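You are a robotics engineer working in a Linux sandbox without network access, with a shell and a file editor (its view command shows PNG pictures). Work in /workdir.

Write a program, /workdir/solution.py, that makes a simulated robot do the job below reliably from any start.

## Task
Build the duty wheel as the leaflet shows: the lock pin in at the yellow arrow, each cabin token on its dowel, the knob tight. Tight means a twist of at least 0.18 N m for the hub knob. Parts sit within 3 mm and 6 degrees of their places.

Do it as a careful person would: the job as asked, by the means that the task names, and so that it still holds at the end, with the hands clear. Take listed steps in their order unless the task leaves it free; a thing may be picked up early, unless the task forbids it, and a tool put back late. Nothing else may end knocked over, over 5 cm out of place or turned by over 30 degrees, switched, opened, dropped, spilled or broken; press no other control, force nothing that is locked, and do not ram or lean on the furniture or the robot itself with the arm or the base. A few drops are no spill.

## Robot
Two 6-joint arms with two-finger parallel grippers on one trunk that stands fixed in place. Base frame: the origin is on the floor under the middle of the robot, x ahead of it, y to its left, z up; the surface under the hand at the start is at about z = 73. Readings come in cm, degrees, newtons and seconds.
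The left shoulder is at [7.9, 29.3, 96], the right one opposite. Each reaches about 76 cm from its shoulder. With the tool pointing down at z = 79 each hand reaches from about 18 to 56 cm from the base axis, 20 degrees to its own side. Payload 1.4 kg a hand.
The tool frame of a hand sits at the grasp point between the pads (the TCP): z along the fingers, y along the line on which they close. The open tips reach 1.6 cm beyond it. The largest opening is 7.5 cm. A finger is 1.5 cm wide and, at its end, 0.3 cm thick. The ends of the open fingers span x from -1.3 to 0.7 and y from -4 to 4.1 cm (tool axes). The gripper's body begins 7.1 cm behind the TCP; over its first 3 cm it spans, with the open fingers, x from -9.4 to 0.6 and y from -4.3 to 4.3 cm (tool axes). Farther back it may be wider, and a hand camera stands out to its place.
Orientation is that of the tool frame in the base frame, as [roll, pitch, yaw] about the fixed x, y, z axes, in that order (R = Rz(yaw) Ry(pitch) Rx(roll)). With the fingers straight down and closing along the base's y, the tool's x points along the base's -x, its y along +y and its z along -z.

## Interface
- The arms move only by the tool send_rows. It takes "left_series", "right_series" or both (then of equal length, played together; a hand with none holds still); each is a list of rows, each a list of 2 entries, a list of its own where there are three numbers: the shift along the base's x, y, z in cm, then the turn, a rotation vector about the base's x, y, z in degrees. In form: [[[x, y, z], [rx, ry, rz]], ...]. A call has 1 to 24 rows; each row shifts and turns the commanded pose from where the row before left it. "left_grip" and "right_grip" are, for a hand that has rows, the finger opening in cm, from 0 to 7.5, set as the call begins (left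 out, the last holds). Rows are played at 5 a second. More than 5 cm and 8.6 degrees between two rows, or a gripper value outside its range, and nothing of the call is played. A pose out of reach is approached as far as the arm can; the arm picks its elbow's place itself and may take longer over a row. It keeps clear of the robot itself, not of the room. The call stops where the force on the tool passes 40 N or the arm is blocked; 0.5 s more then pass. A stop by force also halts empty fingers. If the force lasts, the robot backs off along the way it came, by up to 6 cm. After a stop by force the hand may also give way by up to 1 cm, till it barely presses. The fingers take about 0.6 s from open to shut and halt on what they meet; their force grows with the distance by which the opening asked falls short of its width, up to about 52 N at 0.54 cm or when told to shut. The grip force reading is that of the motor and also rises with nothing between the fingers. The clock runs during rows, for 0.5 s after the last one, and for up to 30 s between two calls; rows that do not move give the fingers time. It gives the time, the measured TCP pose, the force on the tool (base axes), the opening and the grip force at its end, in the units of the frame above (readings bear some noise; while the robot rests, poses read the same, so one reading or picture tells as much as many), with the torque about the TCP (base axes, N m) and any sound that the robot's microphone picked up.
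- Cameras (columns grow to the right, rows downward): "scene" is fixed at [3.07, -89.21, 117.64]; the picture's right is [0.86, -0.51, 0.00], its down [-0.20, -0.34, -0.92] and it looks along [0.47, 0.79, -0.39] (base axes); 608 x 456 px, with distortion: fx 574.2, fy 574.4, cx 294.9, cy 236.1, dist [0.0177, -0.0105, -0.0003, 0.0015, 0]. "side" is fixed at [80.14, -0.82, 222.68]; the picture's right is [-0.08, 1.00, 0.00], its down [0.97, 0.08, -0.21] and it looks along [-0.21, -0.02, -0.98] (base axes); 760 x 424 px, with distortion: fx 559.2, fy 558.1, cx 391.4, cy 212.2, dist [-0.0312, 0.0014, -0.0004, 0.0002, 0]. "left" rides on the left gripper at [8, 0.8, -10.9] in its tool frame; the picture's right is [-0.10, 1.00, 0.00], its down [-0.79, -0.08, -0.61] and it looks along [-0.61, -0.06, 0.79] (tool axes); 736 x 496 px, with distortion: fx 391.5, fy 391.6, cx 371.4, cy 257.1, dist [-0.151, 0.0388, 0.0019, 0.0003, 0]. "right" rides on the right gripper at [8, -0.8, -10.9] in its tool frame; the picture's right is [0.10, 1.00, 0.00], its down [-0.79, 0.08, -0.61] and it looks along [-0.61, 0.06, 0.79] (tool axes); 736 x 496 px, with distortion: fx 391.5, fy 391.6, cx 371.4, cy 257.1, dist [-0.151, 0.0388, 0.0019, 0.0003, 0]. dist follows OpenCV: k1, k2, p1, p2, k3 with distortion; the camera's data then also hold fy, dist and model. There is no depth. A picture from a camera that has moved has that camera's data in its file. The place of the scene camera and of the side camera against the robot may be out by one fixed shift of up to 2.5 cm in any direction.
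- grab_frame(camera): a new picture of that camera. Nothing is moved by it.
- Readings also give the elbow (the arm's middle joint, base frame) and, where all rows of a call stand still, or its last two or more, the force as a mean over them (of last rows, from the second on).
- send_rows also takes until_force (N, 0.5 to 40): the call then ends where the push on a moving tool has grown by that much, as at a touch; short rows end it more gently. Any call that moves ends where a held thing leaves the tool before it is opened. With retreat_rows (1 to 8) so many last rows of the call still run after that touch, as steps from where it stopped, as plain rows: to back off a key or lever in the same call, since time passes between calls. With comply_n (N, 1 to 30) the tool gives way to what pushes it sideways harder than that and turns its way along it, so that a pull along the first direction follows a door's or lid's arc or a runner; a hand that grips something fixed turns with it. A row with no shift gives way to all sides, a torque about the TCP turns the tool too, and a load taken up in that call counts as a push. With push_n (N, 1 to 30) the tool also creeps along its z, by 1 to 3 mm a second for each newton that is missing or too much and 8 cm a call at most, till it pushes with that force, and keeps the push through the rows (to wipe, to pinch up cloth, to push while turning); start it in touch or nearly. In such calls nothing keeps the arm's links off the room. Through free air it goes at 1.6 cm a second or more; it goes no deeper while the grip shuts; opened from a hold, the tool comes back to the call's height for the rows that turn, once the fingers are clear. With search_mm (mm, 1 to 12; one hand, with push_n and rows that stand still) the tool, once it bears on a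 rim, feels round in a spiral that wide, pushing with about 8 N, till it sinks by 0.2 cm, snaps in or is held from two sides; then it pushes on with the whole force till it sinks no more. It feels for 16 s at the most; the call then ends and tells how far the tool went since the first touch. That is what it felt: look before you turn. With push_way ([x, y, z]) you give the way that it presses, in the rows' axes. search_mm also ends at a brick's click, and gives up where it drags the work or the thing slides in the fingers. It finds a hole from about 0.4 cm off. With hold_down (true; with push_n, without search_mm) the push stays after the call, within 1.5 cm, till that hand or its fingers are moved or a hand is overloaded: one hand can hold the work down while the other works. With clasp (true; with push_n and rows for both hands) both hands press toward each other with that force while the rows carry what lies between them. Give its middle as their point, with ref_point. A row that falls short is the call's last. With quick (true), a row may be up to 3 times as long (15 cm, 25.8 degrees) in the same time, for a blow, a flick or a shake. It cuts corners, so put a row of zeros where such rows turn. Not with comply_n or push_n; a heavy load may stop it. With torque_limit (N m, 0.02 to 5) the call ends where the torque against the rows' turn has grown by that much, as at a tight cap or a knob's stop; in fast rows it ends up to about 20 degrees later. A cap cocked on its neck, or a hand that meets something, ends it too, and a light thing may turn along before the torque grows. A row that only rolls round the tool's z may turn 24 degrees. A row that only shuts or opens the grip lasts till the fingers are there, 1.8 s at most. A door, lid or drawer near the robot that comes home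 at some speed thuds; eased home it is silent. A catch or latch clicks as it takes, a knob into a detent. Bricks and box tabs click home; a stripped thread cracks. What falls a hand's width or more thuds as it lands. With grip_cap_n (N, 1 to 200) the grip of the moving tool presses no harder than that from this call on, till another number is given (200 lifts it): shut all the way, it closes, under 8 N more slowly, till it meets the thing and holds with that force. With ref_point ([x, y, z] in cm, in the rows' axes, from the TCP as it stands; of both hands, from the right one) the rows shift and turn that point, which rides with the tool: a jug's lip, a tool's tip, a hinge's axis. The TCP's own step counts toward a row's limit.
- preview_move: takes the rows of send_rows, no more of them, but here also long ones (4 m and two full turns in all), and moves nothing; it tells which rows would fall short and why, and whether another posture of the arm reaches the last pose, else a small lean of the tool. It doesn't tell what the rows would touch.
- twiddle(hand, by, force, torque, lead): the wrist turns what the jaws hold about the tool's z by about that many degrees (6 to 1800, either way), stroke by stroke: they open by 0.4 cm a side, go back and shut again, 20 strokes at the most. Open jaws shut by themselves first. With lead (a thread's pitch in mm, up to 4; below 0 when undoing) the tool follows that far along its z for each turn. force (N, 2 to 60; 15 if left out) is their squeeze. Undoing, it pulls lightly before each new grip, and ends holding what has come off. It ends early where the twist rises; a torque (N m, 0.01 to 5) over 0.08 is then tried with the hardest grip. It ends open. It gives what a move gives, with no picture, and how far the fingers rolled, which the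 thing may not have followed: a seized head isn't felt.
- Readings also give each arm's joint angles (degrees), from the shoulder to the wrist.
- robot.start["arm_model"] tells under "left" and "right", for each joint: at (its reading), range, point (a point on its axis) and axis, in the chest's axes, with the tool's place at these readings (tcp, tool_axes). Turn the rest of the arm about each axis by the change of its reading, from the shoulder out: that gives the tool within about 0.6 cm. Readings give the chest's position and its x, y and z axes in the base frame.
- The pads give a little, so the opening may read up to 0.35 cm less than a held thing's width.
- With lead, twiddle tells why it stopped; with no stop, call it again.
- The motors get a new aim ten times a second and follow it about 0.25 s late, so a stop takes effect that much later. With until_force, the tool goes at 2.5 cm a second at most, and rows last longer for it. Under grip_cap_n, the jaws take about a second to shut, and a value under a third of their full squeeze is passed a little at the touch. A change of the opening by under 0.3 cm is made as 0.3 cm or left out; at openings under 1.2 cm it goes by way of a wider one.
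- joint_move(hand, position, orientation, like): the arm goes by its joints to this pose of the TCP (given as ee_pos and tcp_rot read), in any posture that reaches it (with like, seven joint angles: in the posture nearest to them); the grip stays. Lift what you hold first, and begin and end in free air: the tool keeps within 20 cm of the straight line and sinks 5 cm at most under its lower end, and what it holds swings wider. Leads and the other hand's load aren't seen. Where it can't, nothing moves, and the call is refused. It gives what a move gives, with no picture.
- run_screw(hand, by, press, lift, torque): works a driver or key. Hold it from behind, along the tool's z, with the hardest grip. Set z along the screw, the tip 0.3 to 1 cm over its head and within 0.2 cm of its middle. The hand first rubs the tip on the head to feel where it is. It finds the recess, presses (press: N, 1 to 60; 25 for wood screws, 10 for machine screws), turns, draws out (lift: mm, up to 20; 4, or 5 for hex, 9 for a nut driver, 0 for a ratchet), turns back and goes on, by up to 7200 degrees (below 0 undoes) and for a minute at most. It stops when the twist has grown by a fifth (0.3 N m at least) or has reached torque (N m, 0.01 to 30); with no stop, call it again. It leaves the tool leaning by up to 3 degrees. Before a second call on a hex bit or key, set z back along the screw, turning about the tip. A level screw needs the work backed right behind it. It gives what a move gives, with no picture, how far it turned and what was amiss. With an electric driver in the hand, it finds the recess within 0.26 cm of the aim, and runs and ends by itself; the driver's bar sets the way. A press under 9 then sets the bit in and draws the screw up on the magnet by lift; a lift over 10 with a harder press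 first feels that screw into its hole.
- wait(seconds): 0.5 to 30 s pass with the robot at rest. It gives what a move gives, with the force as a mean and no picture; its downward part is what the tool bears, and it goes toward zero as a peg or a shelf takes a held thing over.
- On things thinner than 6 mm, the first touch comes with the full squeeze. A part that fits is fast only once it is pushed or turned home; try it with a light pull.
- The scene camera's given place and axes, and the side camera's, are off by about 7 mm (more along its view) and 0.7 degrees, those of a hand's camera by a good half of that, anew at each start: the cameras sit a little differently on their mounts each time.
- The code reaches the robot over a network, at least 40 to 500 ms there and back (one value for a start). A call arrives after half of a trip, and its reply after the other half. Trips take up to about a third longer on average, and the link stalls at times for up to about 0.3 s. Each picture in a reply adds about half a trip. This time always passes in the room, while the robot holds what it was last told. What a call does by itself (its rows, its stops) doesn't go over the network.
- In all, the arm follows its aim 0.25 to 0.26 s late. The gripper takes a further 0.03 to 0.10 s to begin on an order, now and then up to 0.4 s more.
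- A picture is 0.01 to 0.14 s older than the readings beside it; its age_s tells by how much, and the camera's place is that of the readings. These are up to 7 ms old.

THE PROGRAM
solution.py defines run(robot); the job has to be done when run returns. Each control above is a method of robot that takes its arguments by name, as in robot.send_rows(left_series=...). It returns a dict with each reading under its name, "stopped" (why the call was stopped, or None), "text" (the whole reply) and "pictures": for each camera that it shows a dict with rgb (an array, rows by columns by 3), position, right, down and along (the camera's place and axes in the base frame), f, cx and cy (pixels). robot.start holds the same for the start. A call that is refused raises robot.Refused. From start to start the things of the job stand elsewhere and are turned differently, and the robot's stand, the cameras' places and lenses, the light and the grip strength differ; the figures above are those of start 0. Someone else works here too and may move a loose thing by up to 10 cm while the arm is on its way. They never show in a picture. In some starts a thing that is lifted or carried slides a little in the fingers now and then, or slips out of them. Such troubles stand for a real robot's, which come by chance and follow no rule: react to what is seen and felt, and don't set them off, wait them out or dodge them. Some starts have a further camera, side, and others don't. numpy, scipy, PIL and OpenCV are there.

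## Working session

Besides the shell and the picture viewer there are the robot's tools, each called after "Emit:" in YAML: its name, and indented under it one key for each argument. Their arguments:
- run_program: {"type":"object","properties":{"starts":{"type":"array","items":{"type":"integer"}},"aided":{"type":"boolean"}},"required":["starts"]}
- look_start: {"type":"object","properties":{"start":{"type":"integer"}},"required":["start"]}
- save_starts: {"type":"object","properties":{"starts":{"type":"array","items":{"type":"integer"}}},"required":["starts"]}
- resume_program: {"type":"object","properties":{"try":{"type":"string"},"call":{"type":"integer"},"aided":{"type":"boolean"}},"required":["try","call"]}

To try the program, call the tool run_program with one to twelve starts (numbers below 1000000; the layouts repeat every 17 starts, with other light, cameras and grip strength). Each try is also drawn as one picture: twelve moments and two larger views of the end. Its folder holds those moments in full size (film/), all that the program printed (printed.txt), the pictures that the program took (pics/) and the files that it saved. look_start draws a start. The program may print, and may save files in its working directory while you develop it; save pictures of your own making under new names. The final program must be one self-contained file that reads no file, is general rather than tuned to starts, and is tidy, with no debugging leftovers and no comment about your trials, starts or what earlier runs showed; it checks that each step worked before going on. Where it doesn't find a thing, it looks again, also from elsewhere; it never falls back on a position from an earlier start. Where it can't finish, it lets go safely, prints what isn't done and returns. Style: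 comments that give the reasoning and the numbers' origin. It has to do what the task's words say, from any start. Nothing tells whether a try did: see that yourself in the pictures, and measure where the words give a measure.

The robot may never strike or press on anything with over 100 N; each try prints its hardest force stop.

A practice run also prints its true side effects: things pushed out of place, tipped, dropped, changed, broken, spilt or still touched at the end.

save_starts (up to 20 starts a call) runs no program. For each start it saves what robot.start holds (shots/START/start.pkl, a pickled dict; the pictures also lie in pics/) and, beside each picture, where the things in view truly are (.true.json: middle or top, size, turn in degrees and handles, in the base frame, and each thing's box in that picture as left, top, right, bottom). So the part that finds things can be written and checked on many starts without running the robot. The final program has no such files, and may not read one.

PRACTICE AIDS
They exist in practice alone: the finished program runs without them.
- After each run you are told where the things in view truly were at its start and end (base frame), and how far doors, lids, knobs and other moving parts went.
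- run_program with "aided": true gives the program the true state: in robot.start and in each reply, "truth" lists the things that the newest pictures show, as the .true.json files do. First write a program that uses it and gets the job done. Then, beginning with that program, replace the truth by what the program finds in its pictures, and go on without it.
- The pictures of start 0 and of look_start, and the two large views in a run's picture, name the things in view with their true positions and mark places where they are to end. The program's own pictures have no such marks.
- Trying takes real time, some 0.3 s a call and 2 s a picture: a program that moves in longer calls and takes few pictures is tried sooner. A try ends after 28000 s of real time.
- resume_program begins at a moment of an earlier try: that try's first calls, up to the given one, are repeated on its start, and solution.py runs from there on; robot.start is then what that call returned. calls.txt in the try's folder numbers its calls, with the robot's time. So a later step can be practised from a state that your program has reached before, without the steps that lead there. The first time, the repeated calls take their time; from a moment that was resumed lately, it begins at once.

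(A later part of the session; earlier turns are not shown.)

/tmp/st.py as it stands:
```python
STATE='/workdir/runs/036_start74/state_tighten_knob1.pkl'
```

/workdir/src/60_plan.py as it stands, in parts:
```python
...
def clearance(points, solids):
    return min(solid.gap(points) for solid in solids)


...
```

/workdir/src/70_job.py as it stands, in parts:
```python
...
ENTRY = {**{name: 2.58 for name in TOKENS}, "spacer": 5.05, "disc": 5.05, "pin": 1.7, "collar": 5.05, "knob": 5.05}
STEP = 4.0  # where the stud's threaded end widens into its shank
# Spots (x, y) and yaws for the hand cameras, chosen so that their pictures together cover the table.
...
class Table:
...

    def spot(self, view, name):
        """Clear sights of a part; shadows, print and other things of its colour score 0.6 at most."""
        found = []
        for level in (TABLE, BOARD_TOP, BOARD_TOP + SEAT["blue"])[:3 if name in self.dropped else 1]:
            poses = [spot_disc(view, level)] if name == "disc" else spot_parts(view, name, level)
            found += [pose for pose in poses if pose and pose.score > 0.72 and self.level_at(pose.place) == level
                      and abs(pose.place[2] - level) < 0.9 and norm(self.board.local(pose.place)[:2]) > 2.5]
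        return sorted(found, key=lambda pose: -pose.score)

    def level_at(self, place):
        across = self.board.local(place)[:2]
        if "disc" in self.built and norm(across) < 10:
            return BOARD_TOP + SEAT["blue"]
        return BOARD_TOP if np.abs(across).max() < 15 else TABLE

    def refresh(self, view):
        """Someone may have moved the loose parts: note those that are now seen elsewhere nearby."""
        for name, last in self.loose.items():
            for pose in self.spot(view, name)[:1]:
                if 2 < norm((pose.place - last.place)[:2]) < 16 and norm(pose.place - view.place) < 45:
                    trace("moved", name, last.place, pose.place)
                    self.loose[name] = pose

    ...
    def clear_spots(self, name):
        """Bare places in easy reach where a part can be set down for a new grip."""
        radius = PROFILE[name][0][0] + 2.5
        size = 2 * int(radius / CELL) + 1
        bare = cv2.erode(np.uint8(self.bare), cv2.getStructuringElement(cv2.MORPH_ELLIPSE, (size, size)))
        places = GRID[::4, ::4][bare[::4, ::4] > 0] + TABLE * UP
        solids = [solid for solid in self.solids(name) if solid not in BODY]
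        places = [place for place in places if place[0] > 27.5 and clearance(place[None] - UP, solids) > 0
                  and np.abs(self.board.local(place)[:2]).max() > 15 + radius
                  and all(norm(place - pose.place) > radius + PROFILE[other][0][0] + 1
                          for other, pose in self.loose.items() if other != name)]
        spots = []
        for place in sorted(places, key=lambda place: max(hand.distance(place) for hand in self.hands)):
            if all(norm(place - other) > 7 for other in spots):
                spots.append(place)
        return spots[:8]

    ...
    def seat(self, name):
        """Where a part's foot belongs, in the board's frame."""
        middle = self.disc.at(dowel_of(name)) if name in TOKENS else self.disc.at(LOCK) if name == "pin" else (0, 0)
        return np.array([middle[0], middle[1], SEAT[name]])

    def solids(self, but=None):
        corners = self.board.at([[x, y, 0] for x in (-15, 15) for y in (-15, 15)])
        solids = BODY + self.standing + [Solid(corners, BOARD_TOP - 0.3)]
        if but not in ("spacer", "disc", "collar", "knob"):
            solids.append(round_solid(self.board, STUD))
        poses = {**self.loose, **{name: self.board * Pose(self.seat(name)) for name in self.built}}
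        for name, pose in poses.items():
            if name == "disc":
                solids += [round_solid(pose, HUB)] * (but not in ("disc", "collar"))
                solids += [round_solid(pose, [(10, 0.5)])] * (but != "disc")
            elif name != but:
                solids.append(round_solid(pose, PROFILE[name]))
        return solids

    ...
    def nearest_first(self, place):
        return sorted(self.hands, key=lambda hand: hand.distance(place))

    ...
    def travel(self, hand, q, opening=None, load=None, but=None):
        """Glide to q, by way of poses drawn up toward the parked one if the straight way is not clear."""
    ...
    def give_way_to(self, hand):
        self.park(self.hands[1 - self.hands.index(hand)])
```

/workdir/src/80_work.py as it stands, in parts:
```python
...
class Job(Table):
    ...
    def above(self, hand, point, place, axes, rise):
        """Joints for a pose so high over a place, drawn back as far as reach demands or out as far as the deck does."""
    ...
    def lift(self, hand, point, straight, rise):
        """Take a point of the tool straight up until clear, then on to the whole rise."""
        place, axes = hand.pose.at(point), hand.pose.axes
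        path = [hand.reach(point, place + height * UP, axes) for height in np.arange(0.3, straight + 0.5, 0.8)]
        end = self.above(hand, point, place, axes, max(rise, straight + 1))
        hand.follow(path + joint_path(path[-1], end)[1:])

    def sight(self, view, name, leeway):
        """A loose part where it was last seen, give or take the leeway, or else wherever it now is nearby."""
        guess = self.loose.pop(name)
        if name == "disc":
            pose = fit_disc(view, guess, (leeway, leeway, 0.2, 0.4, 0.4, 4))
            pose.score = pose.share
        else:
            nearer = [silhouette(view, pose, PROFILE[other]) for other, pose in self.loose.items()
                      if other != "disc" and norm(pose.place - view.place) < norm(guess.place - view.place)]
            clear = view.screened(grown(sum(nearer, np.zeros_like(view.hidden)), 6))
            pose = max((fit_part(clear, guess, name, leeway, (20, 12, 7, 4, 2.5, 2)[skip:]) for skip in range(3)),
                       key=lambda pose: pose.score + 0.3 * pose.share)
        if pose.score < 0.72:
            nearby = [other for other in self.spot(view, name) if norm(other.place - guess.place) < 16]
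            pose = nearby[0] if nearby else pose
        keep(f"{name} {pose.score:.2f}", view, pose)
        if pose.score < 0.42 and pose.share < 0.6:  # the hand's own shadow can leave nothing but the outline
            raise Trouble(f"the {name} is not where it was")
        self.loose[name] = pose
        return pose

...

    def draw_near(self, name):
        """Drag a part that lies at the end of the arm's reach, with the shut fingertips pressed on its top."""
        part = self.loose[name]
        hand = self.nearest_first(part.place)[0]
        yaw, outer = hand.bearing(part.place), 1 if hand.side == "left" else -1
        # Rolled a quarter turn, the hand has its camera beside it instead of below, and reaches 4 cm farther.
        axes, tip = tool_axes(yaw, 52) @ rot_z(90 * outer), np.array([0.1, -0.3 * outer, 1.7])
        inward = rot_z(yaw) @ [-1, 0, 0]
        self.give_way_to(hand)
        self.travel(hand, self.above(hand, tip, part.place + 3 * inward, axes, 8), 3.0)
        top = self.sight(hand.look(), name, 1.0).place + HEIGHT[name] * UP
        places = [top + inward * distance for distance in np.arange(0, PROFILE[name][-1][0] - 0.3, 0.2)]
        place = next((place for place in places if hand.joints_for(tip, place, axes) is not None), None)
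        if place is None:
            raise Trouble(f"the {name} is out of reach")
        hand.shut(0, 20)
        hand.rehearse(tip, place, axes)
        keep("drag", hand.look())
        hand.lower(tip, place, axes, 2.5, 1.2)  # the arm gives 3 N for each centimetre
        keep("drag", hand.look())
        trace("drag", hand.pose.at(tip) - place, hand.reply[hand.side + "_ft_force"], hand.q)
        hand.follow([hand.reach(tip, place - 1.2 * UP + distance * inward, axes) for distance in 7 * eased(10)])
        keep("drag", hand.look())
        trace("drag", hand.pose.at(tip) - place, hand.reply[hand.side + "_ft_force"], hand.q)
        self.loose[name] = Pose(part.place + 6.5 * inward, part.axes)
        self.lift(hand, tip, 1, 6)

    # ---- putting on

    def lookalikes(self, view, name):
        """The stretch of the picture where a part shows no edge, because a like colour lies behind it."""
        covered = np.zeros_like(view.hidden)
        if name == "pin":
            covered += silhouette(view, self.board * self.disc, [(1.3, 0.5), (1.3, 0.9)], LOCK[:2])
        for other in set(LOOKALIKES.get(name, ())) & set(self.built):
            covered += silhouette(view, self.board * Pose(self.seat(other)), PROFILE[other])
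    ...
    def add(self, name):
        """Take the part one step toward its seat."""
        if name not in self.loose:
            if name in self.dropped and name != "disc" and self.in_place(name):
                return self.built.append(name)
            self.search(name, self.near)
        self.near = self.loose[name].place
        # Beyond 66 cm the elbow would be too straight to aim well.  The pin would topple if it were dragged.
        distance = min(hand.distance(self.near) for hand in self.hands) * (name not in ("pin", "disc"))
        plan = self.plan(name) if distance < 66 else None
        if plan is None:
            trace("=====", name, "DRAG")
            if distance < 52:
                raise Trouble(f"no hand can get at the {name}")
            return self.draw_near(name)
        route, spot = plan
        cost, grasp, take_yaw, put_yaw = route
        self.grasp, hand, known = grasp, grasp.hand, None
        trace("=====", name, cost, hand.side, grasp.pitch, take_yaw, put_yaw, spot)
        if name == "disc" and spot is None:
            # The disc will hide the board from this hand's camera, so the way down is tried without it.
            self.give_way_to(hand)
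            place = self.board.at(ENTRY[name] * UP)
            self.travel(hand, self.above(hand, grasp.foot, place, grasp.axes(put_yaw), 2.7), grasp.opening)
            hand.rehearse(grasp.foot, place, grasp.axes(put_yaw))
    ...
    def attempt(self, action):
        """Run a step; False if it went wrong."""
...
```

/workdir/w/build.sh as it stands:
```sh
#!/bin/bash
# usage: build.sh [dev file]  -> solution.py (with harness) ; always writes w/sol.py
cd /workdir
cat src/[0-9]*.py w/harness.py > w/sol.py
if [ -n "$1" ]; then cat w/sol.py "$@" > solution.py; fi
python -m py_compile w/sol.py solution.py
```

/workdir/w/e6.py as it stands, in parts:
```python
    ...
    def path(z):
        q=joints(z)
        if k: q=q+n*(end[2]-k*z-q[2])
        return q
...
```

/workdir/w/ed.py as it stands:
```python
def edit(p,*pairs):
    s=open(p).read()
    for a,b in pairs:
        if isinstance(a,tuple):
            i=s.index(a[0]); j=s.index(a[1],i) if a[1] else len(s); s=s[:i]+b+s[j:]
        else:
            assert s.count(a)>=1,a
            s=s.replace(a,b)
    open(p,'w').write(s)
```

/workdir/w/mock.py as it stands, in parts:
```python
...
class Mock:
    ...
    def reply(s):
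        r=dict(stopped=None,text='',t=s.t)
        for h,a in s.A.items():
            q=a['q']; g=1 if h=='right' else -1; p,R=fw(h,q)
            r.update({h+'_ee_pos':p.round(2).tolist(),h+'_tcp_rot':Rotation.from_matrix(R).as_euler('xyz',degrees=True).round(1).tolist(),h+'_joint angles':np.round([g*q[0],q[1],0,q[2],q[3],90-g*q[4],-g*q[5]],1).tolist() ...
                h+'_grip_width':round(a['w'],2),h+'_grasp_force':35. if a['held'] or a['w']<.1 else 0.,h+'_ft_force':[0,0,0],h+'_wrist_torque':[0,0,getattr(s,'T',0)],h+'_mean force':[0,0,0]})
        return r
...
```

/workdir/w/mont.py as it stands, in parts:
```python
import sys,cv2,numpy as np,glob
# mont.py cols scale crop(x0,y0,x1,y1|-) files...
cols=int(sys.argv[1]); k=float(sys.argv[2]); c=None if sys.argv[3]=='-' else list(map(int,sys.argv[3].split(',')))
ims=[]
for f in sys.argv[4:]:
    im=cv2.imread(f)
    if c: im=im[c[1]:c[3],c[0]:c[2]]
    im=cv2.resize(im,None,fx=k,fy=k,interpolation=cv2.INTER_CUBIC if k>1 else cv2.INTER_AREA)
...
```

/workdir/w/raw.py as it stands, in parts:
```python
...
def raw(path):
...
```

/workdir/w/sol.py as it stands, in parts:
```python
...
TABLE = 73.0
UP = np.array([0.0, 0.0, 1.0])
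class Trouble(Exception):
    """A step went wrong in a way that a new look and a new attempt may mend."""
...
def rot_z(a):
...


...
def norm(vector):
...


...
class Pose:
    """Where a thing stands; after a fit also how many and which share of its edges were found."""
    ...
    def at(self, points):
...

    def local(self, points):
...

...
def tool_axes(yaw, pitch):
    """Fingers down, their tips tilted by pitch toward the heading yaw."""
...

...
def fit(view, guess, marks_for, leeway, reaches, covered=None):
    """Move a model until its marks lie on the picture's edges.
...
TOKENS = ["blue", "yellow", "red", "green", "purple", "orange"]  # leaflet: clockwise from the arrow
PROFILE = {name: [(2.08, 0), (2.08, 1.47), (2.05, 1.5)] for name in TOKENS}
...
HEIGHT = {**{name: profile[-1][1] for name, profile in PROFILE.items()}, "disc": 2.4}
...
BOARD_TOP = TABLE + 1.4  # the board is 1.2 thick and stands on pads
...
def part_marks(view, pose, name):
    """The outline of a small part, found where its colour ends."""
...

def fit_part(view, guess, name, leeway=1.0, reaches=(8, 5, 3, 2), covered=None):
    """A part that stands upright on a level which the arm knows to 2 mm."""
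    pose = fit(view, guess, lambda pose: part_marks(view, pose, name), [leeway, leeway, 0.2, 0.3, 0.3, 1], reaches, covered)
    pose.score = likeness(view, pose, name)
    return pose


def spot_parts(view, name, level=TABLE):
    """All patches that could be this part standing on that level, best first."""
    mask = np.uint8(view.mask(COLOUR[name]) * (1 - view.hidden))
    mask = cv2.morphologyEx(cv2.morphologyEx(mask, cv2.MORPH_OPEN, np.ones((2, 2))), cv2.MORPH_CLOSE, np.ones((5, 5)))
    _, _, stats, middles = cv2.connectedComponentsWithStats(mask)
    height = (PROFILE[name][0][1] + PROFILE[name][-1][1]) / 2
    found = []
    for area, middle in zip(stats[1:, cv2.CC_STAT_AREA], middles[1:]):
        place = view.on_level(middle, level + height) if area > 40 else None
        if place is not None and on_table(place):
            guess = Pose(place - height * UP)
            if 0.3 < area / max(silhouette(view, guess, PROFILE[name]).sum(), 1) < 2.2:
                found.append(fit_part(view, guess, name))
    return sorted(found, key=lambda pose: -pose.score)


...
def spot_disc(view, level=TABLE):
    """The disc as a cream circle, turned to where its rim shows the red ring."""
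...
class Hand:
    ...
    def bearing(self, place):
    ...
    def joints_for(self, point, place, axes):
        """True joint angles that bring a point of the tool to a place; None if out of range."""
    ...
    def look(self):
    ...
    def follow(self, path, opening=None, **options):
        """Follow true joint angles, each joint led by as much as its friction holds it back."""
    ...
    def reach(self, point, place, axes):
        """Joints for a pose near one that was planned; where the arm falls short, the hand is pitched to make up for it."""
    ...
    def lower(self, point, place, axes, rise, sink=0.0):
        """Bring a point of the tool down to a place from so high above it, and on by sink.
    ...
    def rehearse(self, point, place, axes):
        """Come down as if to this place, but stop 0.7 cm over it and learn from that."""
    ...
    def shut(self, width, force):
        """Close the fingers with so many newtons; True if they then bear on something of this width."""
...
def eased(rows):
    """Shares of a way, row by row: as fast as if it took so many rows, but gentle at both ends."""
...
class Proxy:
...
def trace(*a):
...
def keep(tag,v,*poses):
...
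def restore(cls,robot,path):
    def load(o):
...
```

```bash
cd /workdir; for r in 036_start68 036_start69 040_start85 041_start103; do grep -A8 DRAG runs/$r/trace.txt | grep "drag\|DRAG\|moved\|far\|=====" | cut -c1-160; echo; done; D=runs/041_start102/dbg; python w/mont.py 4 1.3 190,60,550,330 $D/0057.jpg $D/0061.jpg $D/0063.jpg $D/0065.jpg $D/0070.jpg $D/0073.jpg $D/0075.jpg $D/0077.jpg $D/0082.jpg $D/0085.jpg $D/0087.jpg $D/0089.jpg
```

```text
[52 102s] ===== spacer DRAG
[60 130s] drag [ 0.48  0.02 -0.22] [-5.2, -1.2, 2.7] [  1.99  81.6   47.81  -2.69   4.03 -87.15]
[62 134s] drag [-6.09 -0.64 -0.09] [5.0, 0.1, -1.0] [  1.57  66.36  82.69 -23.6    4.17 -86.61]
[63 136s] ===== spacer 2.87 left 44 6.74 -35.97 None
[65 142s] moved spacer [69.62 37.68 72.86] [71.33 38.73 72.47]
[65 142s] far [71.42 38.74 72.4 ] 0.94
[65 142s] ===== spacer DRAG
[73 157s] drag [ 0.53  0.11 -0.2 ] [-4.4, -0.6, 3.8] [  2.17  69.89  73.91 -17.32   4.3  -86.55]
[75 161s] drag [-6.12 -0.7  -0.09] [4.1, 0.3, -1.3] [  1.42  59.69  99.31 -33.47   5.04 -86.39]
[76 163s] ===== spacer 2.92 left 40 7.47 -35.97 None
[78 169s] far [66.44 38.57 72.45] 0.89

[51 107s] ===== spacer DRAG
[61 138s] drag [ 0.68  0.06 -0.03] [-3.6, -0.3, 3.6] [ -3.01  71.35  69.23 -14.2    4.14 -86.91]
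[63 142s] drag [-6.05  0.1   0.06] [2.6, 0.5, -1.9] [ -3.57  60.3   96.12 -31.07   5.01 -86.65]
[64 145s] ===== spacer 2.04 left 35 2.04 -30.85 None
[66 150s] far [68.02 33.22 72.66] 0.92

[54 104s] ===== spacer DRAG
[62 131s] drag [ 0.42  0.18 -0.23] [-6.4, -0.4, 2.3] [  2.23  81.74  47.81  -2.94   4.1  -87.38]
[64 135s] drag [-6.22 -0.6  -0.13] [3.5, 0.4, -0.5] [  1.71  66.38  82.67 -23.27   4.32 -87.  ]
[65 137s] ===== spacer 2.92 left 44 6.77 -35.85 None
[67 142s] far [71.32 38.79 72.52] 0.70
[67 142s] ===== spacer DRAG
[75 158s] drag [ 0.64  0.09 -0.18] [-4.3, -0.3, 2.8] [  2.11  70.77  72.2  -16.54   4.58 -86.53]
[77 161s] drag [-6.13 -0.71 -0.04] [2.8, 0.5, -0.9] [  1.39  60.04  98.28 -32.55   5.2  -86.24]
[78 163s] ===== spacer 2.95 left 44 -12.45 -35.85 None
[80 168s] far [66.69 38.53 72.47] 0.74

[54 104s] ===== spacer DRAG
[62 134s] drag [ 0.76 -0.07 -0.24] [-3.0, -0.2, 1.5] [ -3.11  71.99  68.76 -14.49   4.08 -86.98]
[64 137s] drag [-6.78 -0.16 -0.92] [3.2, -0.2, -2.1] [ -3.77  60.66  96.6  -30.01   4.65 -86.39]
[65 139s] ===== spacer 2.04 left 35 2.00 -30.88 None
[67 145s] moved spacer [66.86 32.23 72.9 ] [72.39 32.83 72.62]
[67 145s] far [72.49 32.84 72.55] 0.98
```

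View /workdir/w/a.png

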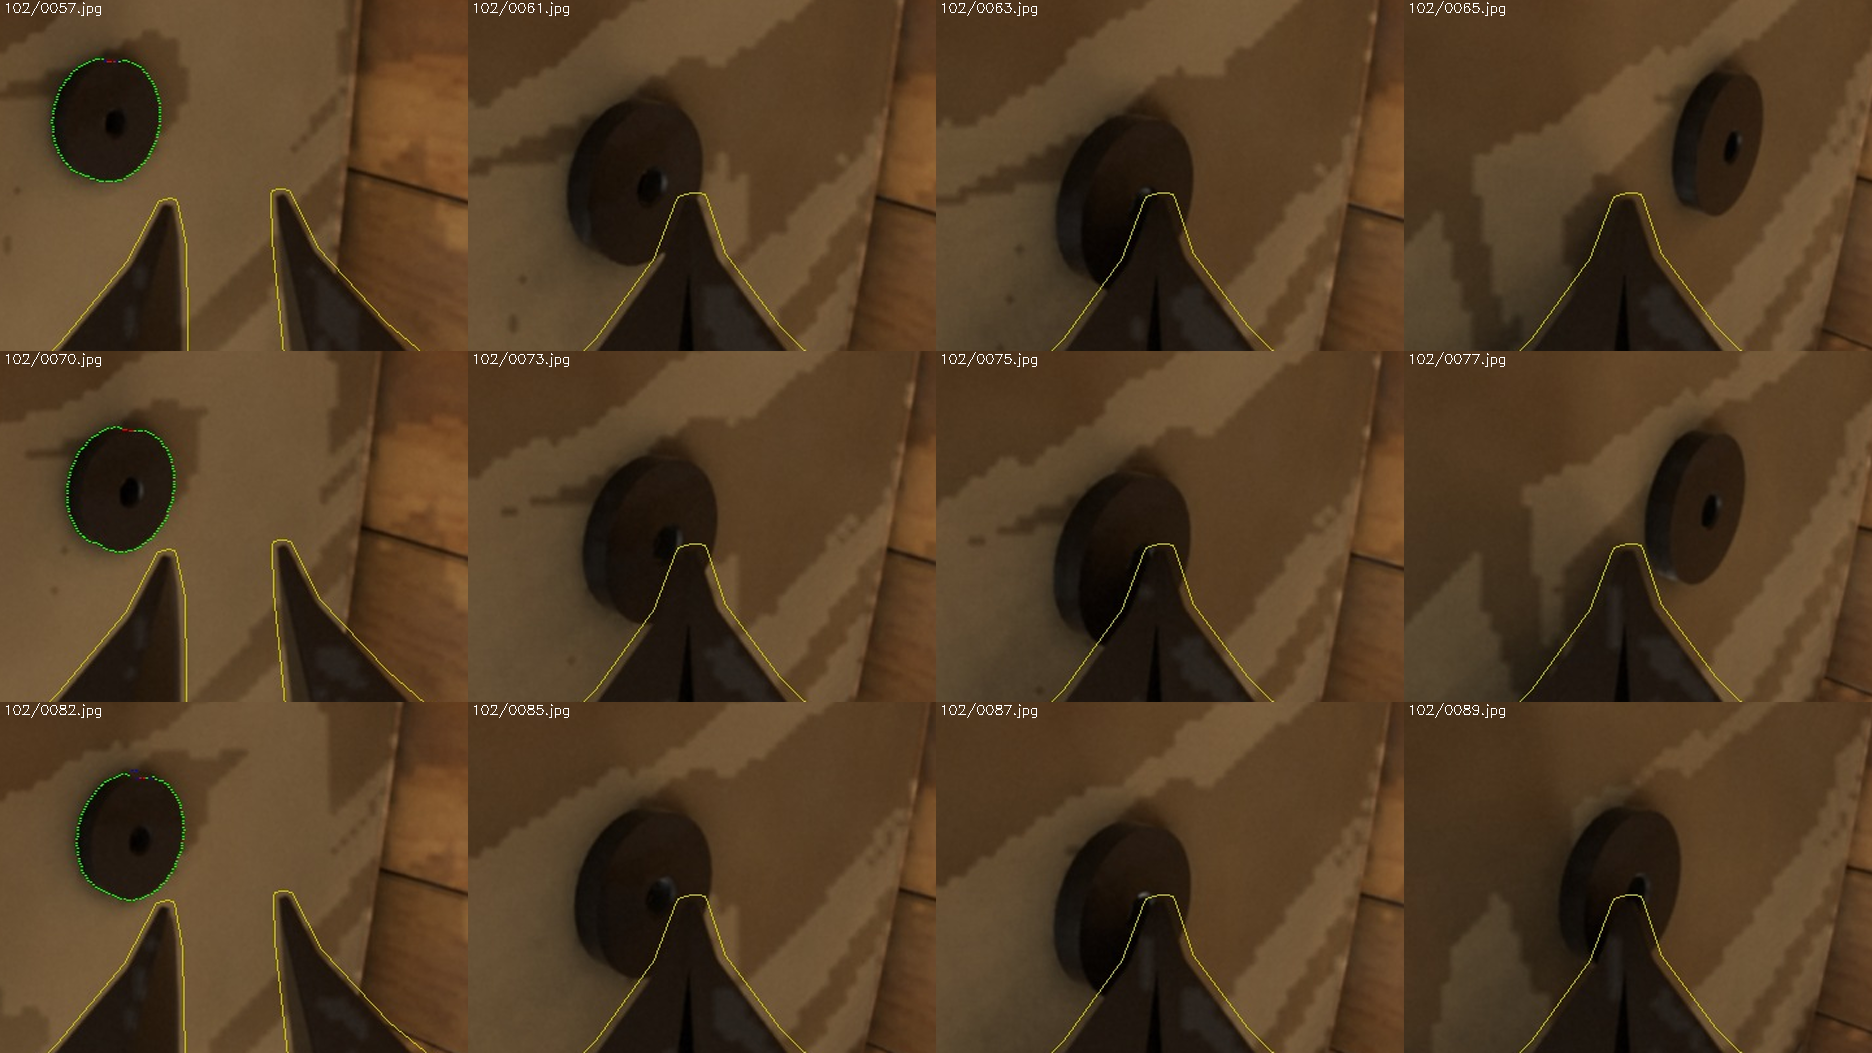

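```bash
cd /workdir; for f in runs/*/trace.txt; do if grep -q "left the tool\|slipped out" $f; then echo "== $f  $(tail -1 $f | cut -c1-40)"; grep -B6 -A14 "left the tool\|slipped out" $f | grep "=====\|TROUBLE\|far \|grip" | cut -c1-120; fi; done; ls -d runs/0[34]*_start* | wc -l
```

```text
== runs/036_start74/trace.txt  [497 1188s] FINISHED
[75 174s] ===== disc 0.27 right 8 -16.94 27.86 None
[81 193s] far [ 38.41 -39.49  73.03] 0.98
[86 204s] grip 3.13 40.70
[88 209s] TROUBLE the right arm was stopped: stopped in row 8 (right hand): the held thing left the tool; the commanded 
[94 221s] ===== disc 0.27 right 8 0.79 33.57 None
[99 232s] far [ 45.66 -29.69  73.71] 0.98
[104 243s] grip 3.16 40.70
[206 458s] ===== green 1.01 left 20 -25.81 -48.85 None
[209 466s] far [32.61 17.24 72.72] 1.00
[214 477s] grip 4.06 41.20
[215 480s] TROUBLE the left arm was stopped: stopped in row 8 (left hand): the held thing left the tool; the commanded p
[230 513s] ===== green 1.02 right 20 60.23 29.38 None
[233 523s] far [33.68 17.07 73.05] 1.00
[244 547s] grip 4.05 40.90
== runs/039_start74/trace.txt  [246 502s]    mine [ 34.12 -37.49  98.77
== runs/040_start93/trace.txt  [523 1264s] FINISHED
[77 182s] ===== disc 1.18 right 20 -53.25 62.49 None
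[83 202s] far [ 43.75 -38.65  72.82] 0.96
[88 214s] grip 3.13 41.20
[89 216s] TROUBLE the right arm was stopped: stopped in row 8 (right hand): the held thing left the tool; the commanded 
[98 230s] ===== disc 1.03 right 20 -51.34 63.42 None
[103 245s] far [ 36.12 -41.16  72.81] 0.96
[108 257s] grip 3.13 40.60
== runs/040_start94/trace.txt  [712 1673s] GIVE UP
[307 705s] ===== knob 1.09 left 30 -2.91 -43.92 None
[309 709s] far [64.6  27.03 72.77] 0.82
[314 721s] grip 3.29 49.90
[315 723s] TROUBLE the left arm was stopped: stopped in row 8 (left hand): the held thing left the tool; the commanded p
[331 760s] ===== knob 1.37 left 35 0.96 -43.61 None
[333 764s] far [67.18 30.64 72.79] 0.82
[338 776s] grip 3.29 49.90
== runs/041_start101/trace.txt  [470 980s] FINISHED
[53 100s] ===== spacer 4.05 right 40 27.31 24.24 None
[55 135s] far [63.97  0.53 72.81] 1.00
[62 148s] grip 4.78 44.00
[63 151s] TROUBLE the right arm was stopped: stopped in row 8 (right hand): the held thing left the tool; the commanded 
[80 189s] ===== spacer 4.06 right 40 27.66 24.19 None
[82 198s] far [64.67  0.32 72.83] 0.98
[91 216s] grip 4.81 44.30
== runs/041_start102/trace.txt  [487 1140s] GIVE UP
[329 732s] ===== collar 2.10 left 44 -18.50 -35.79 None
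[332 741s] far [60.22 12.07 72.65] 0.99
[337 752s] grip 2.66 40.70
[339 757s] TROUBLE the left arm was stopped: stopped in row 8 (left hand): the held thing left the tool; the commanded p
[362 807s] ===== collar DRAG
[367 822s] grip 0.00 20.60
[374 837s] ===== collar 2.18 right 35 24.74 22.68 None
[377 847s] TROUBLE the collar is not where it was
== runs/041_start112/trace.txt  [455 930s] FINISHED
[53 103s] ===== spacer 1.89 left 15 -39.51 -30.02 None
[55 125s] far [30.32 30.16 72.74] 0.97
[60 134s] grip 4.84 42.00
[61 137s] TROUBLE the left arm was stopped: stopped in row 8 (left hand): the held thing left the tool; the commanded po
[78 171s] ===== spacer 1.72 left 15 31.03 -29.81 None
[80 174s] far [30.63 30.71 72.7 ] 0.96
[85 183s] grip 4.88 43.10
59
```

```bash
cd /workdir; python - <<'E'
import sys; sys.path.insert(0,'w')
from ed import edit
edit('src/70_job.py',
('''    def solids(self, but=None):
''','''    def poses(self):
        """Where all parts are, loose or on the wheel."""
        return {**self.loose, **{name: self.board * Pose(self.seat(name)) for name in self.built}}

    def solids(self, but=None):
'''),
('''        poses = {**self.loose, **{name: self.board * Pose(self.seat(name)) for name in self.built}}
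        for name, pose in poses.items():
''','''        for name, pose in self.poses().items():
'''))
edit('src/80_work.py',
('''for other, pose in self.loose.items()
                      if other != "disc" and norm''','''for other, pose in self.poses().items()
                      if other != "disc" and norm'''),
(('    def draw_near(self, name):','    # ---- putting on'),'''    def room_to_drag(self, name):
        """How many centimetres (7 at most) a part can be dragged toward the nearer arm before it meets something."""
        place, solids = self.loose[name].place, self.solids(name)
        inward = rot_z(self.nearest_first(place)[0].bearing(place)) @ [-1, 0, 0]
        return next((length for length in range(7)
                     if clearance(place[None] + (length + 1) * inward, solids) < PROFILE[name][0][0]), 7)

    def draw_near(self, name, length):
        """Drag a part that lies at the end of the arm's reach, with the shut fingertips pressed on its top."""
        guess = self.loose[name].place
        hand = self.nearest_first(guess)[0]
        yaw, outer = hand.bearing(guess), 1 if hand.side == "left" else -1
        # Rolled a quarter turn, the hand has its camera beside it instead of below, and reaches 4 cm farther.
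        axes, tip = tool_axes(yaw, 52) @ rot_z(90 * outer), np.array([0.1, -0.3 * outer, 1.7])
        inward = rot_z(yaw) @ [-1, 0, 0]
        self.give_way_to(hand)
        self.travel(hand, self.above(hand, tip, guess + 3 * inward, axes, 8), 3.0)
        part = self.sight(hand.look(), name, 1.0)
        if norm((part.place - guess)[:2]) > 3:
            return  # it has been moved, which calls for a new plan
        top = part.place + HEIGHT[name] * UP
        places = [top + inward * distance for distance in np.arange(0, PROFILE[name][-1][0] - 0.3, 0.2)]
        place = next((place for place in places if hand.joints_for(tip, place, axes) is not None), None)
        if place is None:
            raise Trouble(f"the {name} is out of reach")
        hand.shut(0, 20)
        hand.rehearse(tip, place, axes)
        keep("drag", hand.look())
        hand.lower(tip, place, axes, 2.5, 1.2)  # the arm gives 3 N for each centimetre
        keep("drag", hand.look())
        trace("drag", hand.pose.at(tip) - place, hand.reply[hand.side + "_ft_force"], hand.q)
        hand.follow([hand.reach(tip, place - 1.2 * UP + distance * inward, axes) for distance in length * eased(10)])
        keep("drag", hand.look())
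        trace("drag", hand.pose.at(tip) - place, hand.reply[hand.side + "_ft_force"], hand.q)
        self.lift(hand, tip, 1, 6)
        # The tips may slide off on the way, so only a look tells how far it has come.
        self.loose[name] = Pose(part.place + 0.6 * length * inward, part.axes)
        self.sight(hand.look(), name, 1.0)

'''),
(('''        # Beyond 66 cm''','''        route, spot = plan'''),'''        # Beyond 66 cm the elbow would be too straight to aim well.  The pin would topple if it were dragged.
        distance = min(hand.distance(self.near) for hand in self.hands)
        room = self.room_to_drag(name) if distance > 52 and name not in ("pin", "disc") else 0
        plan = None if distance > 66 and room > 2 else self.plan(name)
        if plan is None:
            trace("=====", name, "DRAG", room)
            if room <= 2:
                raise Trouble(f"no hand can get at the {name}")
            return self.draw_near(name, room)
'''))
E
cat > w/e32.py <<'E'


@guarded
def run(robot):
    job=restore(Job,robot,STATE)
    job.dropped=set(job.dropped)
    for _ in range(5):
        name=NAME
        if name in job.built: break
        job.grasp=None
        if not job.attempt(functools.partial(job.add,name)): job.attempt(job.recover)
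    trace('END',job.built)
E
echo "STATE='/workdir/runs/041_start110/state_put_blue3.pkl'; NAME='blue'" > w/st.py; bash w/build.sh w/e32.py w/st.py; python - <<'E'
import pickle
for f in ('041_start102/state_put_collar2','041_start110/state_put_blue3'): 
    import sys; sys.path.insert(0,'w'); import sol
    print(pickle.load(open(f'runs/{f}.pkl','rb'))[0])
E
```

```text
344
160
```

Emit:
resume_program:
  try: "041_start110"
  call: 160

```text
start 110: the program ran to its end; ended at 410 s after 40 calls; force stops 0; side effects: none; picture: runs/044_start110/film.png
truly, at the start (base frame, cm): duty board middle [50.6, -2.5, 76.2], turned -91.0 degrees; spacer ring middle [55.6, 21.0, 73.4], turned 154.0 degrees; brass collar middle [69.1, 25.1, 73.4], turned 99.0 degrees; dowel disc middle [43.7, -38.1, 74.2], turned 153.0 degrees; lock pin middle [71.2, -25.6, 75.7], turned -64.0 degrees; blue cabin token middle [22.8, 28.7, 73.7], turned -33.0 degrees; yellow cabin token middle [47.2, 19.7, 73.7], turned -165.0 degrees; red cabin token middle [29.2, 36.0, 73.7], turned 94.0 degrees; green cabin token middle [26.1, 18.5, 73.7], turned -152.0 degrees; purple cabin token middle [40.4, 42.2, 73.7], turned 169.0 degrees; orange cabin token middle [48.1, 31.0, 73.7], turned 156.0 degrees; hub knob middle [59.4, 33.4, 74.1], turned -12.0 degrees; pin holder middle [62.5, -23.0, 74.6], turned -90.0 degrees
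truly, at the end (base frame, cm): duty board middle [50.6, -2.5, 76.2], turned -91.0 degrees; brass collar middle [69.1, 25.1, 73.4], turned 99.0 degrees; dowel disc middle [50.5, -2.5, 76.5], turned -91.0 degrees; lock pin middle [59.1, -2.6, 76.2], turned -40.0 degrees; blue cabin token middle [56.1, -5.8, 76.8], turned -169.0 degrees; yellow cabin token middle [47.2, 19.7, 73.7], turned -165.0 degrees; red cabin token middle [29.2, 36.0, 73.7], turned 94.0 degrees; green cabin token middle [26.1, 18.5, 73.7], turned -152.0 degrees; purple cabin token middle [40.4, 42.2, 73.7], turned 169.0 degrees; orange cabin token middle [48.1, 31.0, 73.7], turned 156.0 degrees; hub knob middle [59.4, 33.4, 74.1], turned -12.0 degrees; pin holder middle [62.5, -23.0, 74.6], turned -90.0 degrees; leaflet middle [80.4, -0.1, 86.3], turned -92.0 degrees
```

```bash
cd /workdir; cut -c1-170 runs/044_start110/trace.txt | grep -v "held\|  at"; echo "STATE='/workdir/runs/041_start102/state_put_collar2.pkl'; NAME='collar'" > w/st.py; bash w/build.sh w/e32.py w/st.py
```

```text
[160 0s] ===== blue 1.73 left -30 0.06 -45.73 [28.  9. 73.]
[163 340s] far [18.64 10.55 72.87] 1.00
[165 344s] near [18.69 10.58 72.55] 0.96 miss [ 0.04 -0.14 -0.39] J3 118
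[167 348s] near [18.65 10.58 72.46] 0.99 miss [ 0.22 -0.11 -0.  ] J3 118
[169 351s] near [18.69 10.59 72.5 ] 0.97 miss [-0.01 -0.02 -0.  ] J3 118
[170 353s] grip 4.10 41.30
[179 369s] ===== blue 1.13 right 25 62.37 26.76 None
[182 378s] far [27.92  9.88 73.15] 1.00
[184 382s] near [27.74 10.01 73.19] 1.00 miss [0.05 0.29 0.06] J3 105
[186 385s] near [27.76 10.01 73.22] 1.00 miss [ 0.01 -0.03  0.07] J3 105
[187 387s] grip 4.07 41.20
[200 410s] done blue [ 0.01 -0.02  0.01] 1.71 1.00 1.00
[200 410s] END ['spacer', 'disc', 'pin', 'blue']
```

Emit:
resume_program:
  try: "041_start102"
  call: 344

```text
start 102: the program ran to its end; ended at 807 s after 18 calls; force stops 0; side effects: none; picture: runs/045_start102/film.png
truly, at the start (base frame, cm): duty board middle [58.4, -7.9, 76.2], turned -89.0 degrees; spacer ring middle [76.3, 38.5, 73.4], turned 67.0 degrees; brass collar middle [60.7, 11.9, 73.4], turned -41.0 degrees; dowel disc middle [48.6, -40.0, 74.2], turned 155.0 degrees; lock pin middle [65.2, -39.7, 75.7], turned -122.0 degrees; blue cabin token middle [42.1, 24.1, 73.7], turned -107.0 degrees; yellow cabin token middle [51.4, 14.2, 73.7], turned 142.0 degrees; red cabin token middle [32.9, 30.6, 73.7], turned -29.0 degrees; green cabin token middle [32.8, 10.3, 73.7], turned 84.0 degrees; purple cabin token middle [47.4, 34.0, 73.7], turned 19.0 degrees; orange cabin token middle [42.3, 14.8, 73.7], turned -143.0 degrees; hub knob middle [58.6, 30.4, 74.1], turned -72.0 degrees; pin holder middle [67.5, -28.0, 74.6], turned -90.0 degrees
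truly, at the end (base frame, cm): duty board middle [58.4, -7.9, 76.2], turned -89.0 degrees; spacer ring middle [58.5, -8.0, 74.9], turned 44.0 degrees; brass collar middle [61.4, 0.1, 76.5], turned -39.0 degrees; dowel disc middle [58.4, -8.0, 76.5], turned -88.0 degrees; lock pin middle [67.0, -7.8, 76.2], turned -92.0 degrees; blue cabin token middle [64.3, -11.1, 76.8], turned -146.0 degrees; yellow cabin token middle [58.7, -14.5, 76.9], turned 115.0 degrees; red cabin token middle [52.9, -11.4, 76.9], turned -102.0 degrees; green cabin token middle [52.6, -4.9, 76.9], turned 56.0 degrees; purple cabin token middle [58.3, -1.4, 76.8], turned -19.0 degrees; orange cabin token middle [64.1, -4.5, 76.8], turned 180.0 degrees; hub knob middle [58.6, 30.4, 74.1], turned -72.0 degrees; pin holder middle [67.5, -28.0, 74.6], turned -90.0 degrees; leaflet middle [86.8, -11.3, 86.3], turned -92.0 degrees
CRASH 'Grasp' object has no attribute 'hand'
```

```bash
cd /workdir; sed -i 's/    job.dropped=set(job.dropped)/    job.dropped=set(job.dropped); job.failures=[]/' w/e32.py; bash w/build.sh w/e32.py w/st.py
```

```text
(no output)
```

Emit:
resume_program:
  try: "041_start102"
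  call: 344

```text
start 102: the program ran to its end; ended at 807 s after 18 calls; force stops 0; side effects: none; picture: runs/046_start102/film.png
truly, at the start (base frame, cm): duty board middle [58.4, -7.9, 76.2], turned -89.0 degrees; spacer ring middle [76.3, 38.5, 73.4], turned 67.0 degrees; brass collar middle [60.7, 11.9, 73.4], turned -41.0 degrees; dowel disc middle [48.6, -40.0, 74.2], turned 155.0 degrees; lock pin middle [65.2, -39.7, 75.7], turned -122.0 degrees; blue cabin token middle [42.1, 24.1, 73.7], turned -107.0 degrees; yellow cabin token middle [51.4, 14.2, 73.7], turned 142.0 degrees; red cabin token middle [32.9, 30.6, 73.7], turned -29.0 degrees; green cabin token middle [32.8, 10.3, 73.7], turned 84.0 degrees; purple cabin token middle [47.4, 34.0, 73.7], turned 19.0 degrees; orange cabin token middle [42.3, 14.8, 73.7], turned -143.0 degrees; hub knob middle [58.6, 30.4, 74.1], turned -72.0 degrees; pin holder middle [67.5, -28.0, 74.6], turned -90.0 degrees
truly, at the end (base frame, cm): duty board middle [58.4, -7.9, 76.2], turned -89.0 degrees; brass collar middle [61.4, 0.1, 76.5], turned -39.0 degrees; dowel disc middle [58.4, -8.0, 76.5], turned -88.0 degrees; lock pin middle [67.0, -7.8, 76.2], turned -92.0 degrees; blue cabin token middle [64.3, -11.1, 76.8], turned -146.0 degrees; yellow cabin token middle [58.7, -14.5, 76.9], turned 115.0 degrees; red cabin token middle [52.9, -11.4, 76.9], turned -102.0 degrees; green cabin token middle [52.6, -4.9, 76.9], turned 56.0 degrees; purple cabin token middle [58.3, -1.4, 76.8], turned -19.0 degrees; orange cabin token middle [64.1, -4.5, 76.8], turned 180.0 degrees; hub knob middle [58.6, 30.4, 74.1], turned -72.0 degrees; pin holder middle [67.5, -28.0, 74.6],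 turned -90.0 degrees; leaflet middle [86.8, -11.3, 86.3], turned -92.0 degrees
Trouble: no hand can get at the collar.
Trouble: no hand can get at the collar.
Trouble: no hand can get at the collar.
Trouble: no hand can get at the collar.
Trouble: no hand can get at the collar.
```

```bash
cd /workdir; cut -c1-170 runs/046_start102/trace.txt; ls runs/046_start102/dbg; python - <<'E'
import sys; sys.path.insert(0,'w')
from sol import *
for k in (3,4,5,6,7,8,9):
    j=restore(Job,None,f'runs/041_start102/state_put_collar{k}.pkl'); print(k,{n:p.place for n,p in j.loose.items()}, j.near)
from raw import raw
j=restore(Job,None,f'runs/041_start102/state_put_collar2.pkl')
print(j.board.place,j.board.yaw,j.near)
for t in ('0346','0348','0351','0353','0356','0358','0360','0362'):
    v=raw(f'runs/041_start102/dbg/{t}.pkl')
    for lv in (TABLE,BOARD_TOP,BOARD_TOP+1.7):
        print(t,lv,[(p.place,round(p.score,2),round(p.share,2)) for p in spot_parts(v,'collar',lv) if norm(p.place[:2]-[61.4,0])<5])
E
```

```text
[346 771s] done collar [ 0.02 -0.03 -0.24] 3.06 0.00 0.05
[348 775s] done collar [ 0.01 -0.   -0.1 ] 3.20 0.00 0.07
[351 784s] done collar [ 0.12 -0.11 -0.01] 3.29 0.00 0.05
[353 788s] done collar [-0.03  0.04  0.56] 3.86 0.01 0.14
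[362 807s] ===== collar DRAG 0
[362 807s] TROUBLE no hand can get at the collar
[362 807s] ===== collar DRAG 0
[362 807s] TROUBLE no hand can get at the collar
[362 807s] ===== collar DRAG 0
[362 807s] TROUBLE no hand can get at the collar
[362 807s] ===== collar DRAG 0
[362 807s] TROUBLE no hand can get at the collar
[362 807s] ===== collar DRAG 0
[362 807s] TROUBLE no hand can get at the collar
[362 807s] END ['spacer', 'disc', 'pin', 'blue', 'yellow', 'red', 'green', 'purple', 'orange']
0348.jpg
0348.pkl
0351.jpg
0351.pkl
0353.jpg
0353.pkl
0356.jpg
0356.pkl
0358.jpg
0358.pkl
0360.jpg
0360.pkl
0362.jpg
0362.pkl
3 {'knob': array([58.3 , 31.17, 72.89]), 'collar': array([56.32,  5.07, 74.52])} [62.15  2.19 74.52]
4 {'knob': array([58.3 , 31.17, 72.89])} [56.32  5.07 74.52]
5 {'knob': array([58.3 , 31.17, 72.89])} [61.48 -0.37 76.06]
6 {'knob': array([58.3 , 31.17, 72.89]), 'collar': array([56.31,  5.38, 74.55])} [62.15  2.52 74.55]
7 {'knob': array([58.3 , 31.17, 72.89])} [56.31  5.38 74.55]
8 {'knob': array([58.3 , 31.17, 72.89])} [61.78  0.15 76.05]
9 {'knob': array([58.3 , 31.17, 72.89]), 'collar': array([56.4 ,  5.07, 74.67])} [62.22  2.19 74.67]
[58.55 -7.98 74.4 ] -88.70450848859066 [59.09 -6.29 82.28]
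0346 73.0 [(array([63.94,  1.97, 73.12]), 0.56, 0.56)]
0346 74.4 [(array([62.74,  1.04, 74.49]), 0.63, 0.63), (array([64.64, -3.58, 74.42]), 0.29, 0.45)]
0346 76.10000000000001 [(array([61.38, -0.03, 76.06]), 0.58, 0.64), (array([63.21, -4.43, 76.06]), 0.25, 0.44)]
0348 73.0 [(array([63.1 ,  4.47, 72.85]), 0.8, 0.88)]
0348 74.4 [(array([62.14,  2.13, 74.45]), 0.67, 0.67)]
0348 76.10000000000001 [(array([61.43,  0.08, 76.05]), 0.73, 0.72)]
0351 73.0 [(array([64.45, -0.27, 73.04]), 0.51, 0.53)]
0351 74.4 [(array([62.36, -0.08, 74.87]), 0.7, 0.7)]
0351 76.10000000000001 [(array([61.25,  0.1 , 76.02]), 0.69, 0.69), (array([63.01, -4.4 , 76.11]), 0.2, 0.34)]
0353 73.0 []
0353 74.4 [(array([65.53,  2.45, 74.58]), 0.15, 0.37)]
0353 76.10000000000001 [(array([63.14, -4.02, 76.13]), 0.12, 0.34)]
0356 73.0 [(array([63.78,  1.57, 73.08]), 0.69, 0.69)]
0356 74.4 [(array([62.72,  0.85, 74.41]), 0.68, 0.68)]
0356 76.10000000000001 [(array([61.42, -0.06, 76.01]), 0.59, 0.64)]
0358 73.0 [(array([64.77,  1.92, 73.08]), 0.59, 0.63)]
0358 74.4 [(array([63.42,  1.17, 74.44]), 0.56, 0.62)]
0358 76.10000000000001 [(array([61.87,  0.31, 76.06]), 0.47, 0.59), (array([63.71, -3.94, 76.07]), 0.47, 0.5)]
0360 73.0 [(array([64.  ,  1.81, 73.02]), 0.5, 0.5)]
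0360 74.4 [(array([62.72,  0.76, 74.5 ]), 0.58, 0.58)]
0360 76.10000000000001 [(array([61.51, -0.36, 76.05]), 0.61, 0.63)]
0362 73.0 [(array([62.87,  4.31, 73.06]), 0.54, 0.55)]
0362 74.4 [(array([62.15,  2.19, 74.52]), 0.73, 0.73)]
0362 76.10000000000001 [(array([61.49,  0.14, 76.07]), 0.71, 0.71)]
```

```bash
cd /workdir; python - <<'E'
import sys; sys.path.insert(0,'w')
from ed import edit
edit('src/30_things.py',
('''    """A part that stands upright on a level which the arm knows to 2 mm."""
    pose = fit(view, guess, lambda pose: part_marks(view, pose, name), [leeway, leeway, 0.2, 0.3, 0.3, 1], reaches, covered)
''','''    """A part that stands upright on a level which the arm knows to 2 mm, or else lies askew on a dowel or an edge."""
    leeway = [leeway, leeway, 0.3, 8, 8, 1] if askew else [leeway, leeway, 0.2, 0.3, 0.3, 1]
    pose = fit(view, guess, lambda pose: part_marks(view, pose, name), leeway, reaches, covered)
'''),
('reaches=(8, 5, 3, 2), covered=None):\n    """A part','reaches=(8, 5, 3, 2), covered=None, askew=False):\n    """A part'),
('found.append(fit_part(view, guess, name))','found.append(fit_part(view, guess, name, askew=level > TABLE))'))
edit('src/70_job.py',
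('''STEP = 4.0''','''# What a dropped part can come to lie on: a token, the disc, the board or the table.
LEVELS = (BOARD_TOP + 3.2, BOARD_TOP + 1.7, BOARD_TOP, TABLE)
STEP = 4.0'''),
(('    def spot(self, view, name):','    def refresh('),'''    def spot(self, view, name):
        """Clear sights of a part, on the uppermost level that has any.

        Shadows, print and other things of its colour score 0.6 at most.  Among the tokens less has to do,
        for they always hide some of it.
        """
        for level, least in list(zip(LEVELS, (0.72, 0.55, 0.72, 0.72)))[0 if name in self.dropped else -1:]:
            poses = [spot_disc(view, level)] if name == "disc" else spot_parts(view, name, level)
            found = [pose for pose in poses if pose and pose.score > least and self.level_at(pose.place) == level
                     and abs(pose.place[2] - level) < 0.9 and norm(self.board.local(pose.place)[:2]) > 2.5]
            if found:
                return found
        return []

    def level_at(self, place):
        across = self.board.local(place)[:2]
        on_token = any(norm(across - self.seat(name)[:2]) < 2.1 for name in self.built if name in TOKENS)
        on_disc = "disc" in self.built and norm(across) < 10
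        return LEVELS[[on_token, on_disc, np.abs(across).max() < 15, True].index(True)]

'''))
edit('src/80_work.py',
('''            pose = max((fit_part(clear, guess, name, leeway, (20, 12, 7, 4, 2.5, 2)[skip:]) for skip in range(3)),
''','''            askew = self.level_at(guess.place) > TABLE
            pose = max((fit_part(clear, guess, name, leeway, (20, 12, 7, 4, 2.5, 2)[skip:], askew=askew) for skip in range(3)),
'''),
('''                raise Trouble(f"no hand can get at the {name}")
''','''                del self.loose[name]  # it may have been seen amiss
                raise Trouble(f"no hand can get at the {name}")
'''))
E
bash w/build.sh w/e32.py w/st.py; python - <<'E'
import sys; sys.path.insert(0,'w')
from sol import *
from raw import raw
j=restore(Job,None,f'runs/041_start102/state_put_collar2.pkl')
for t in ('0346','0348','0351','0353','0356','0358','0360','0362','0365','0377','0395','0447','0449'):
    v=raw(f'runs/041_start102/dbg/{t}.pkl')
    print(t,[(p.place,round(p.score,2),round(p.share,2),round(p.lean)) for p in j.spot(v,'collar')])
    for lv in LEVELS[:2]:
        print('    ',lv,[(p.place,round(p.score,2),round(p.lean)) for p in spot_parts(v,'collar',lv) if j.level_at(p.place)==lv])
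E
```

```text
0346 [(array([61.69,  0.24, 76.11]), 0.69, 0.69, 24)]
     77.60000000000001 [(array([ 57.66, -14.64,  77.71]), 0.27, 11)]
     76.10000000000001 [(array([61.69,  0.24, 76.11]), 0.69, 24)]
0348 [(array([61.46,  0.15, 75.99]), 0.73, 0.72, 1)]
     77.60000000000001 [(array([ 58.63, -14.71,  77.98]), 0.32, 24)]
     76.10000000000001 [(array([61.46,  0.15, 75.99]), 0.73, 1)]
0351 [(array([61.29,  0.09, 75.97]), 0.69, 0.69, 0)]
     77.60000000000001 [(array([ 58.23, -13.41,  77.58]), 0.35, 8)]
     76.10000000000001 [(array([61.29,  0.09, 75.97]), 0.69, 0)]
0353 []
     77.60000000000001 []
     76.10000000000001 []
0356 [(array([61.69,  0.17, 75.98]), 0.77, 0.77, 21)]
     77.60000000000001 [(array([ 57.97, -14.08,  77.92]), 0.48, 10), (array([63.33, -5.19, 77.97]), 0.24, 5)]
     76.10000000000001 [(array([61.69,  0.17, 75.98]), 0.77, 21)]
0358 [(array([62.19,  0.51, 76.1 ]), 0.83, 0.83, 25)]
     77.60000000000001 [(array([ 58.27, -14.34,  78.  ]), 0.4, 15)]
     76.10000000000001 [(array([62.19,  0.51, 76.1 ]), 0.83, 25)]
0360 [(array([61.85, -0.1 , 75.94]), 0.71, 0.72, 19)]
     77.60000000000001 [(array([ 58.61, -14.78,  77.9 ]), 0.38, 24)]
     76.10000000000001 [(array([61.85, -0.1 , 75.94]), 0.71, 19)]
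0362 [(array([61.51,  0.21, 76.02]), 0.71, 0.71, 1)]
     77.60000000000001 [(array([ 58.64, -15.32,  78.17]), 0.43, 20)]
     76.10000000000001 [(array([61.51,  0.21, 76.02]), 0.71, 1)]
0365 [(array([61.07,  0.08, 75.66]), 0.96, 0.96, 2)]
     77.60000000000001 []
     76.10000000000001 [(array([61.07,  0.08, 75.66]), 0.96, 2)]
0377 []
     77.60000000000001 [(array([59.77, -0.02, 77.29]), 0.1, 1)]
     76.10000000000001 [(array([61.34, -0.07, 76.08]), 0.37, 0)]
0395 []
     77.60000000000001 []
     76.10000000000001 [(array([61.36, -0.26, 76.09]), 0.46, 1), (array([ 60.89, -14.45,  76.1 ]), 0.0, 0)]
0447 [(array([61.45,  0.01, 75.82]), 0.72, 0.72, 1)]
     77.60000000000001 [(array([59.23, -2.31, 78.69]), 0.26, 14)]
     76.10000000000001 [(array([61.45,  0.01, 75.82]), 0.72, 1), (array([61.25, -2.97, 77.13]), 0.29, 12)]
0449 []
     77.60000000000001 []
     76.10000000000001 []
```

```bash
cd /workdir; python - <<'E'
import sys; sys.path.insert(0,'w')
from ed import edit
edit('src/80_work.py',
(('''            askew = self.level_at(guess''','''        if pose.score < 0.72:'''),'''            fits = [fit_part(clear, Pose(guess.place), name, leeway, (20, 12, 7, 4, 2.5, 2)[skip:], askew=askew)
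                    for skip in range(3) for askew in {False, self.level_at(guess.place) > TABLE}]
            pose = max(fits, key=lambda pose: pose.score + 0.3 * pose.share - 0.01 * pose.lean)
'''))
E
bash w/build.sh w/e32.py w/st.py; grep -n "def sight" -A28 src/80_work.py
```

```text
87:    def sight(self, view, name, leeway):
88-        """A loose part where it was last seen, give or take the leeway, or else wherever it now is nearby."""
89-        guess = self.loose.pop(name)
90-        if name == "disc":
91-            pose = fit_disc(view, guess, (leeway, leeway, 0.2, 0.4, 0.4, 4))
92-            pose.score = pose.share
93-        else:
94-            nearer = [silhouette(view, pose, PROFILE[other]) for other, pose in self.poses().items()
95-                      if other != "disc" and norm(pose.place - view.place) < norm(guess.place - view.place)]
96-            clear = view.screened(grown(sum(nearer, np.zeros_like(view.hidden)), 6))
97-            fits = [fit_part(clear, Pose(guess.place), name, leeway, (20, 12, 7, 4, 2.5, 2)[skip:], askew=askew)
98-                    for skip in range(3) for askew in {False, self.level_at(guess.place) > TABLE}]
99-            pose = max(fits, key=lambda pose: pose.score + 0.3 * pose.share - 0.01 * pose.lean)
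100-        if pose.score < 0.72:
101-            nearby = [other for other in self.spot(view, name) if norm(other.place - guess.place) < 16]
102-            pose = nearby[0] if nearby else pose
103-        keep(f"{name} {pose.score:.2f}", view, pose)
104-        if pose.score < 0.42 and pose.share < 0.6:  # the hand's own shadow can leave nothing but the outline
105-            raise Trouble(f"the {name} is not where it was")
106-        self.loose[name] = pose
107-        return pose
108-
109-    def approach(self, grasp, yaw, opening):
110-        """Come over a part and look at it; False if it or a neighbour has been moved since the plan was made."""
111-        hand, name = grasp.hand, grasp.name
112-        self.give_way_to(hand)
113-        self.travel(hand, self.above(hand, grasp.foot, self.loose[name].place, grasp.axes(yaw), 6.5), opening)
114-        before = dict(self.loose)
115-        view = hand.look()
```

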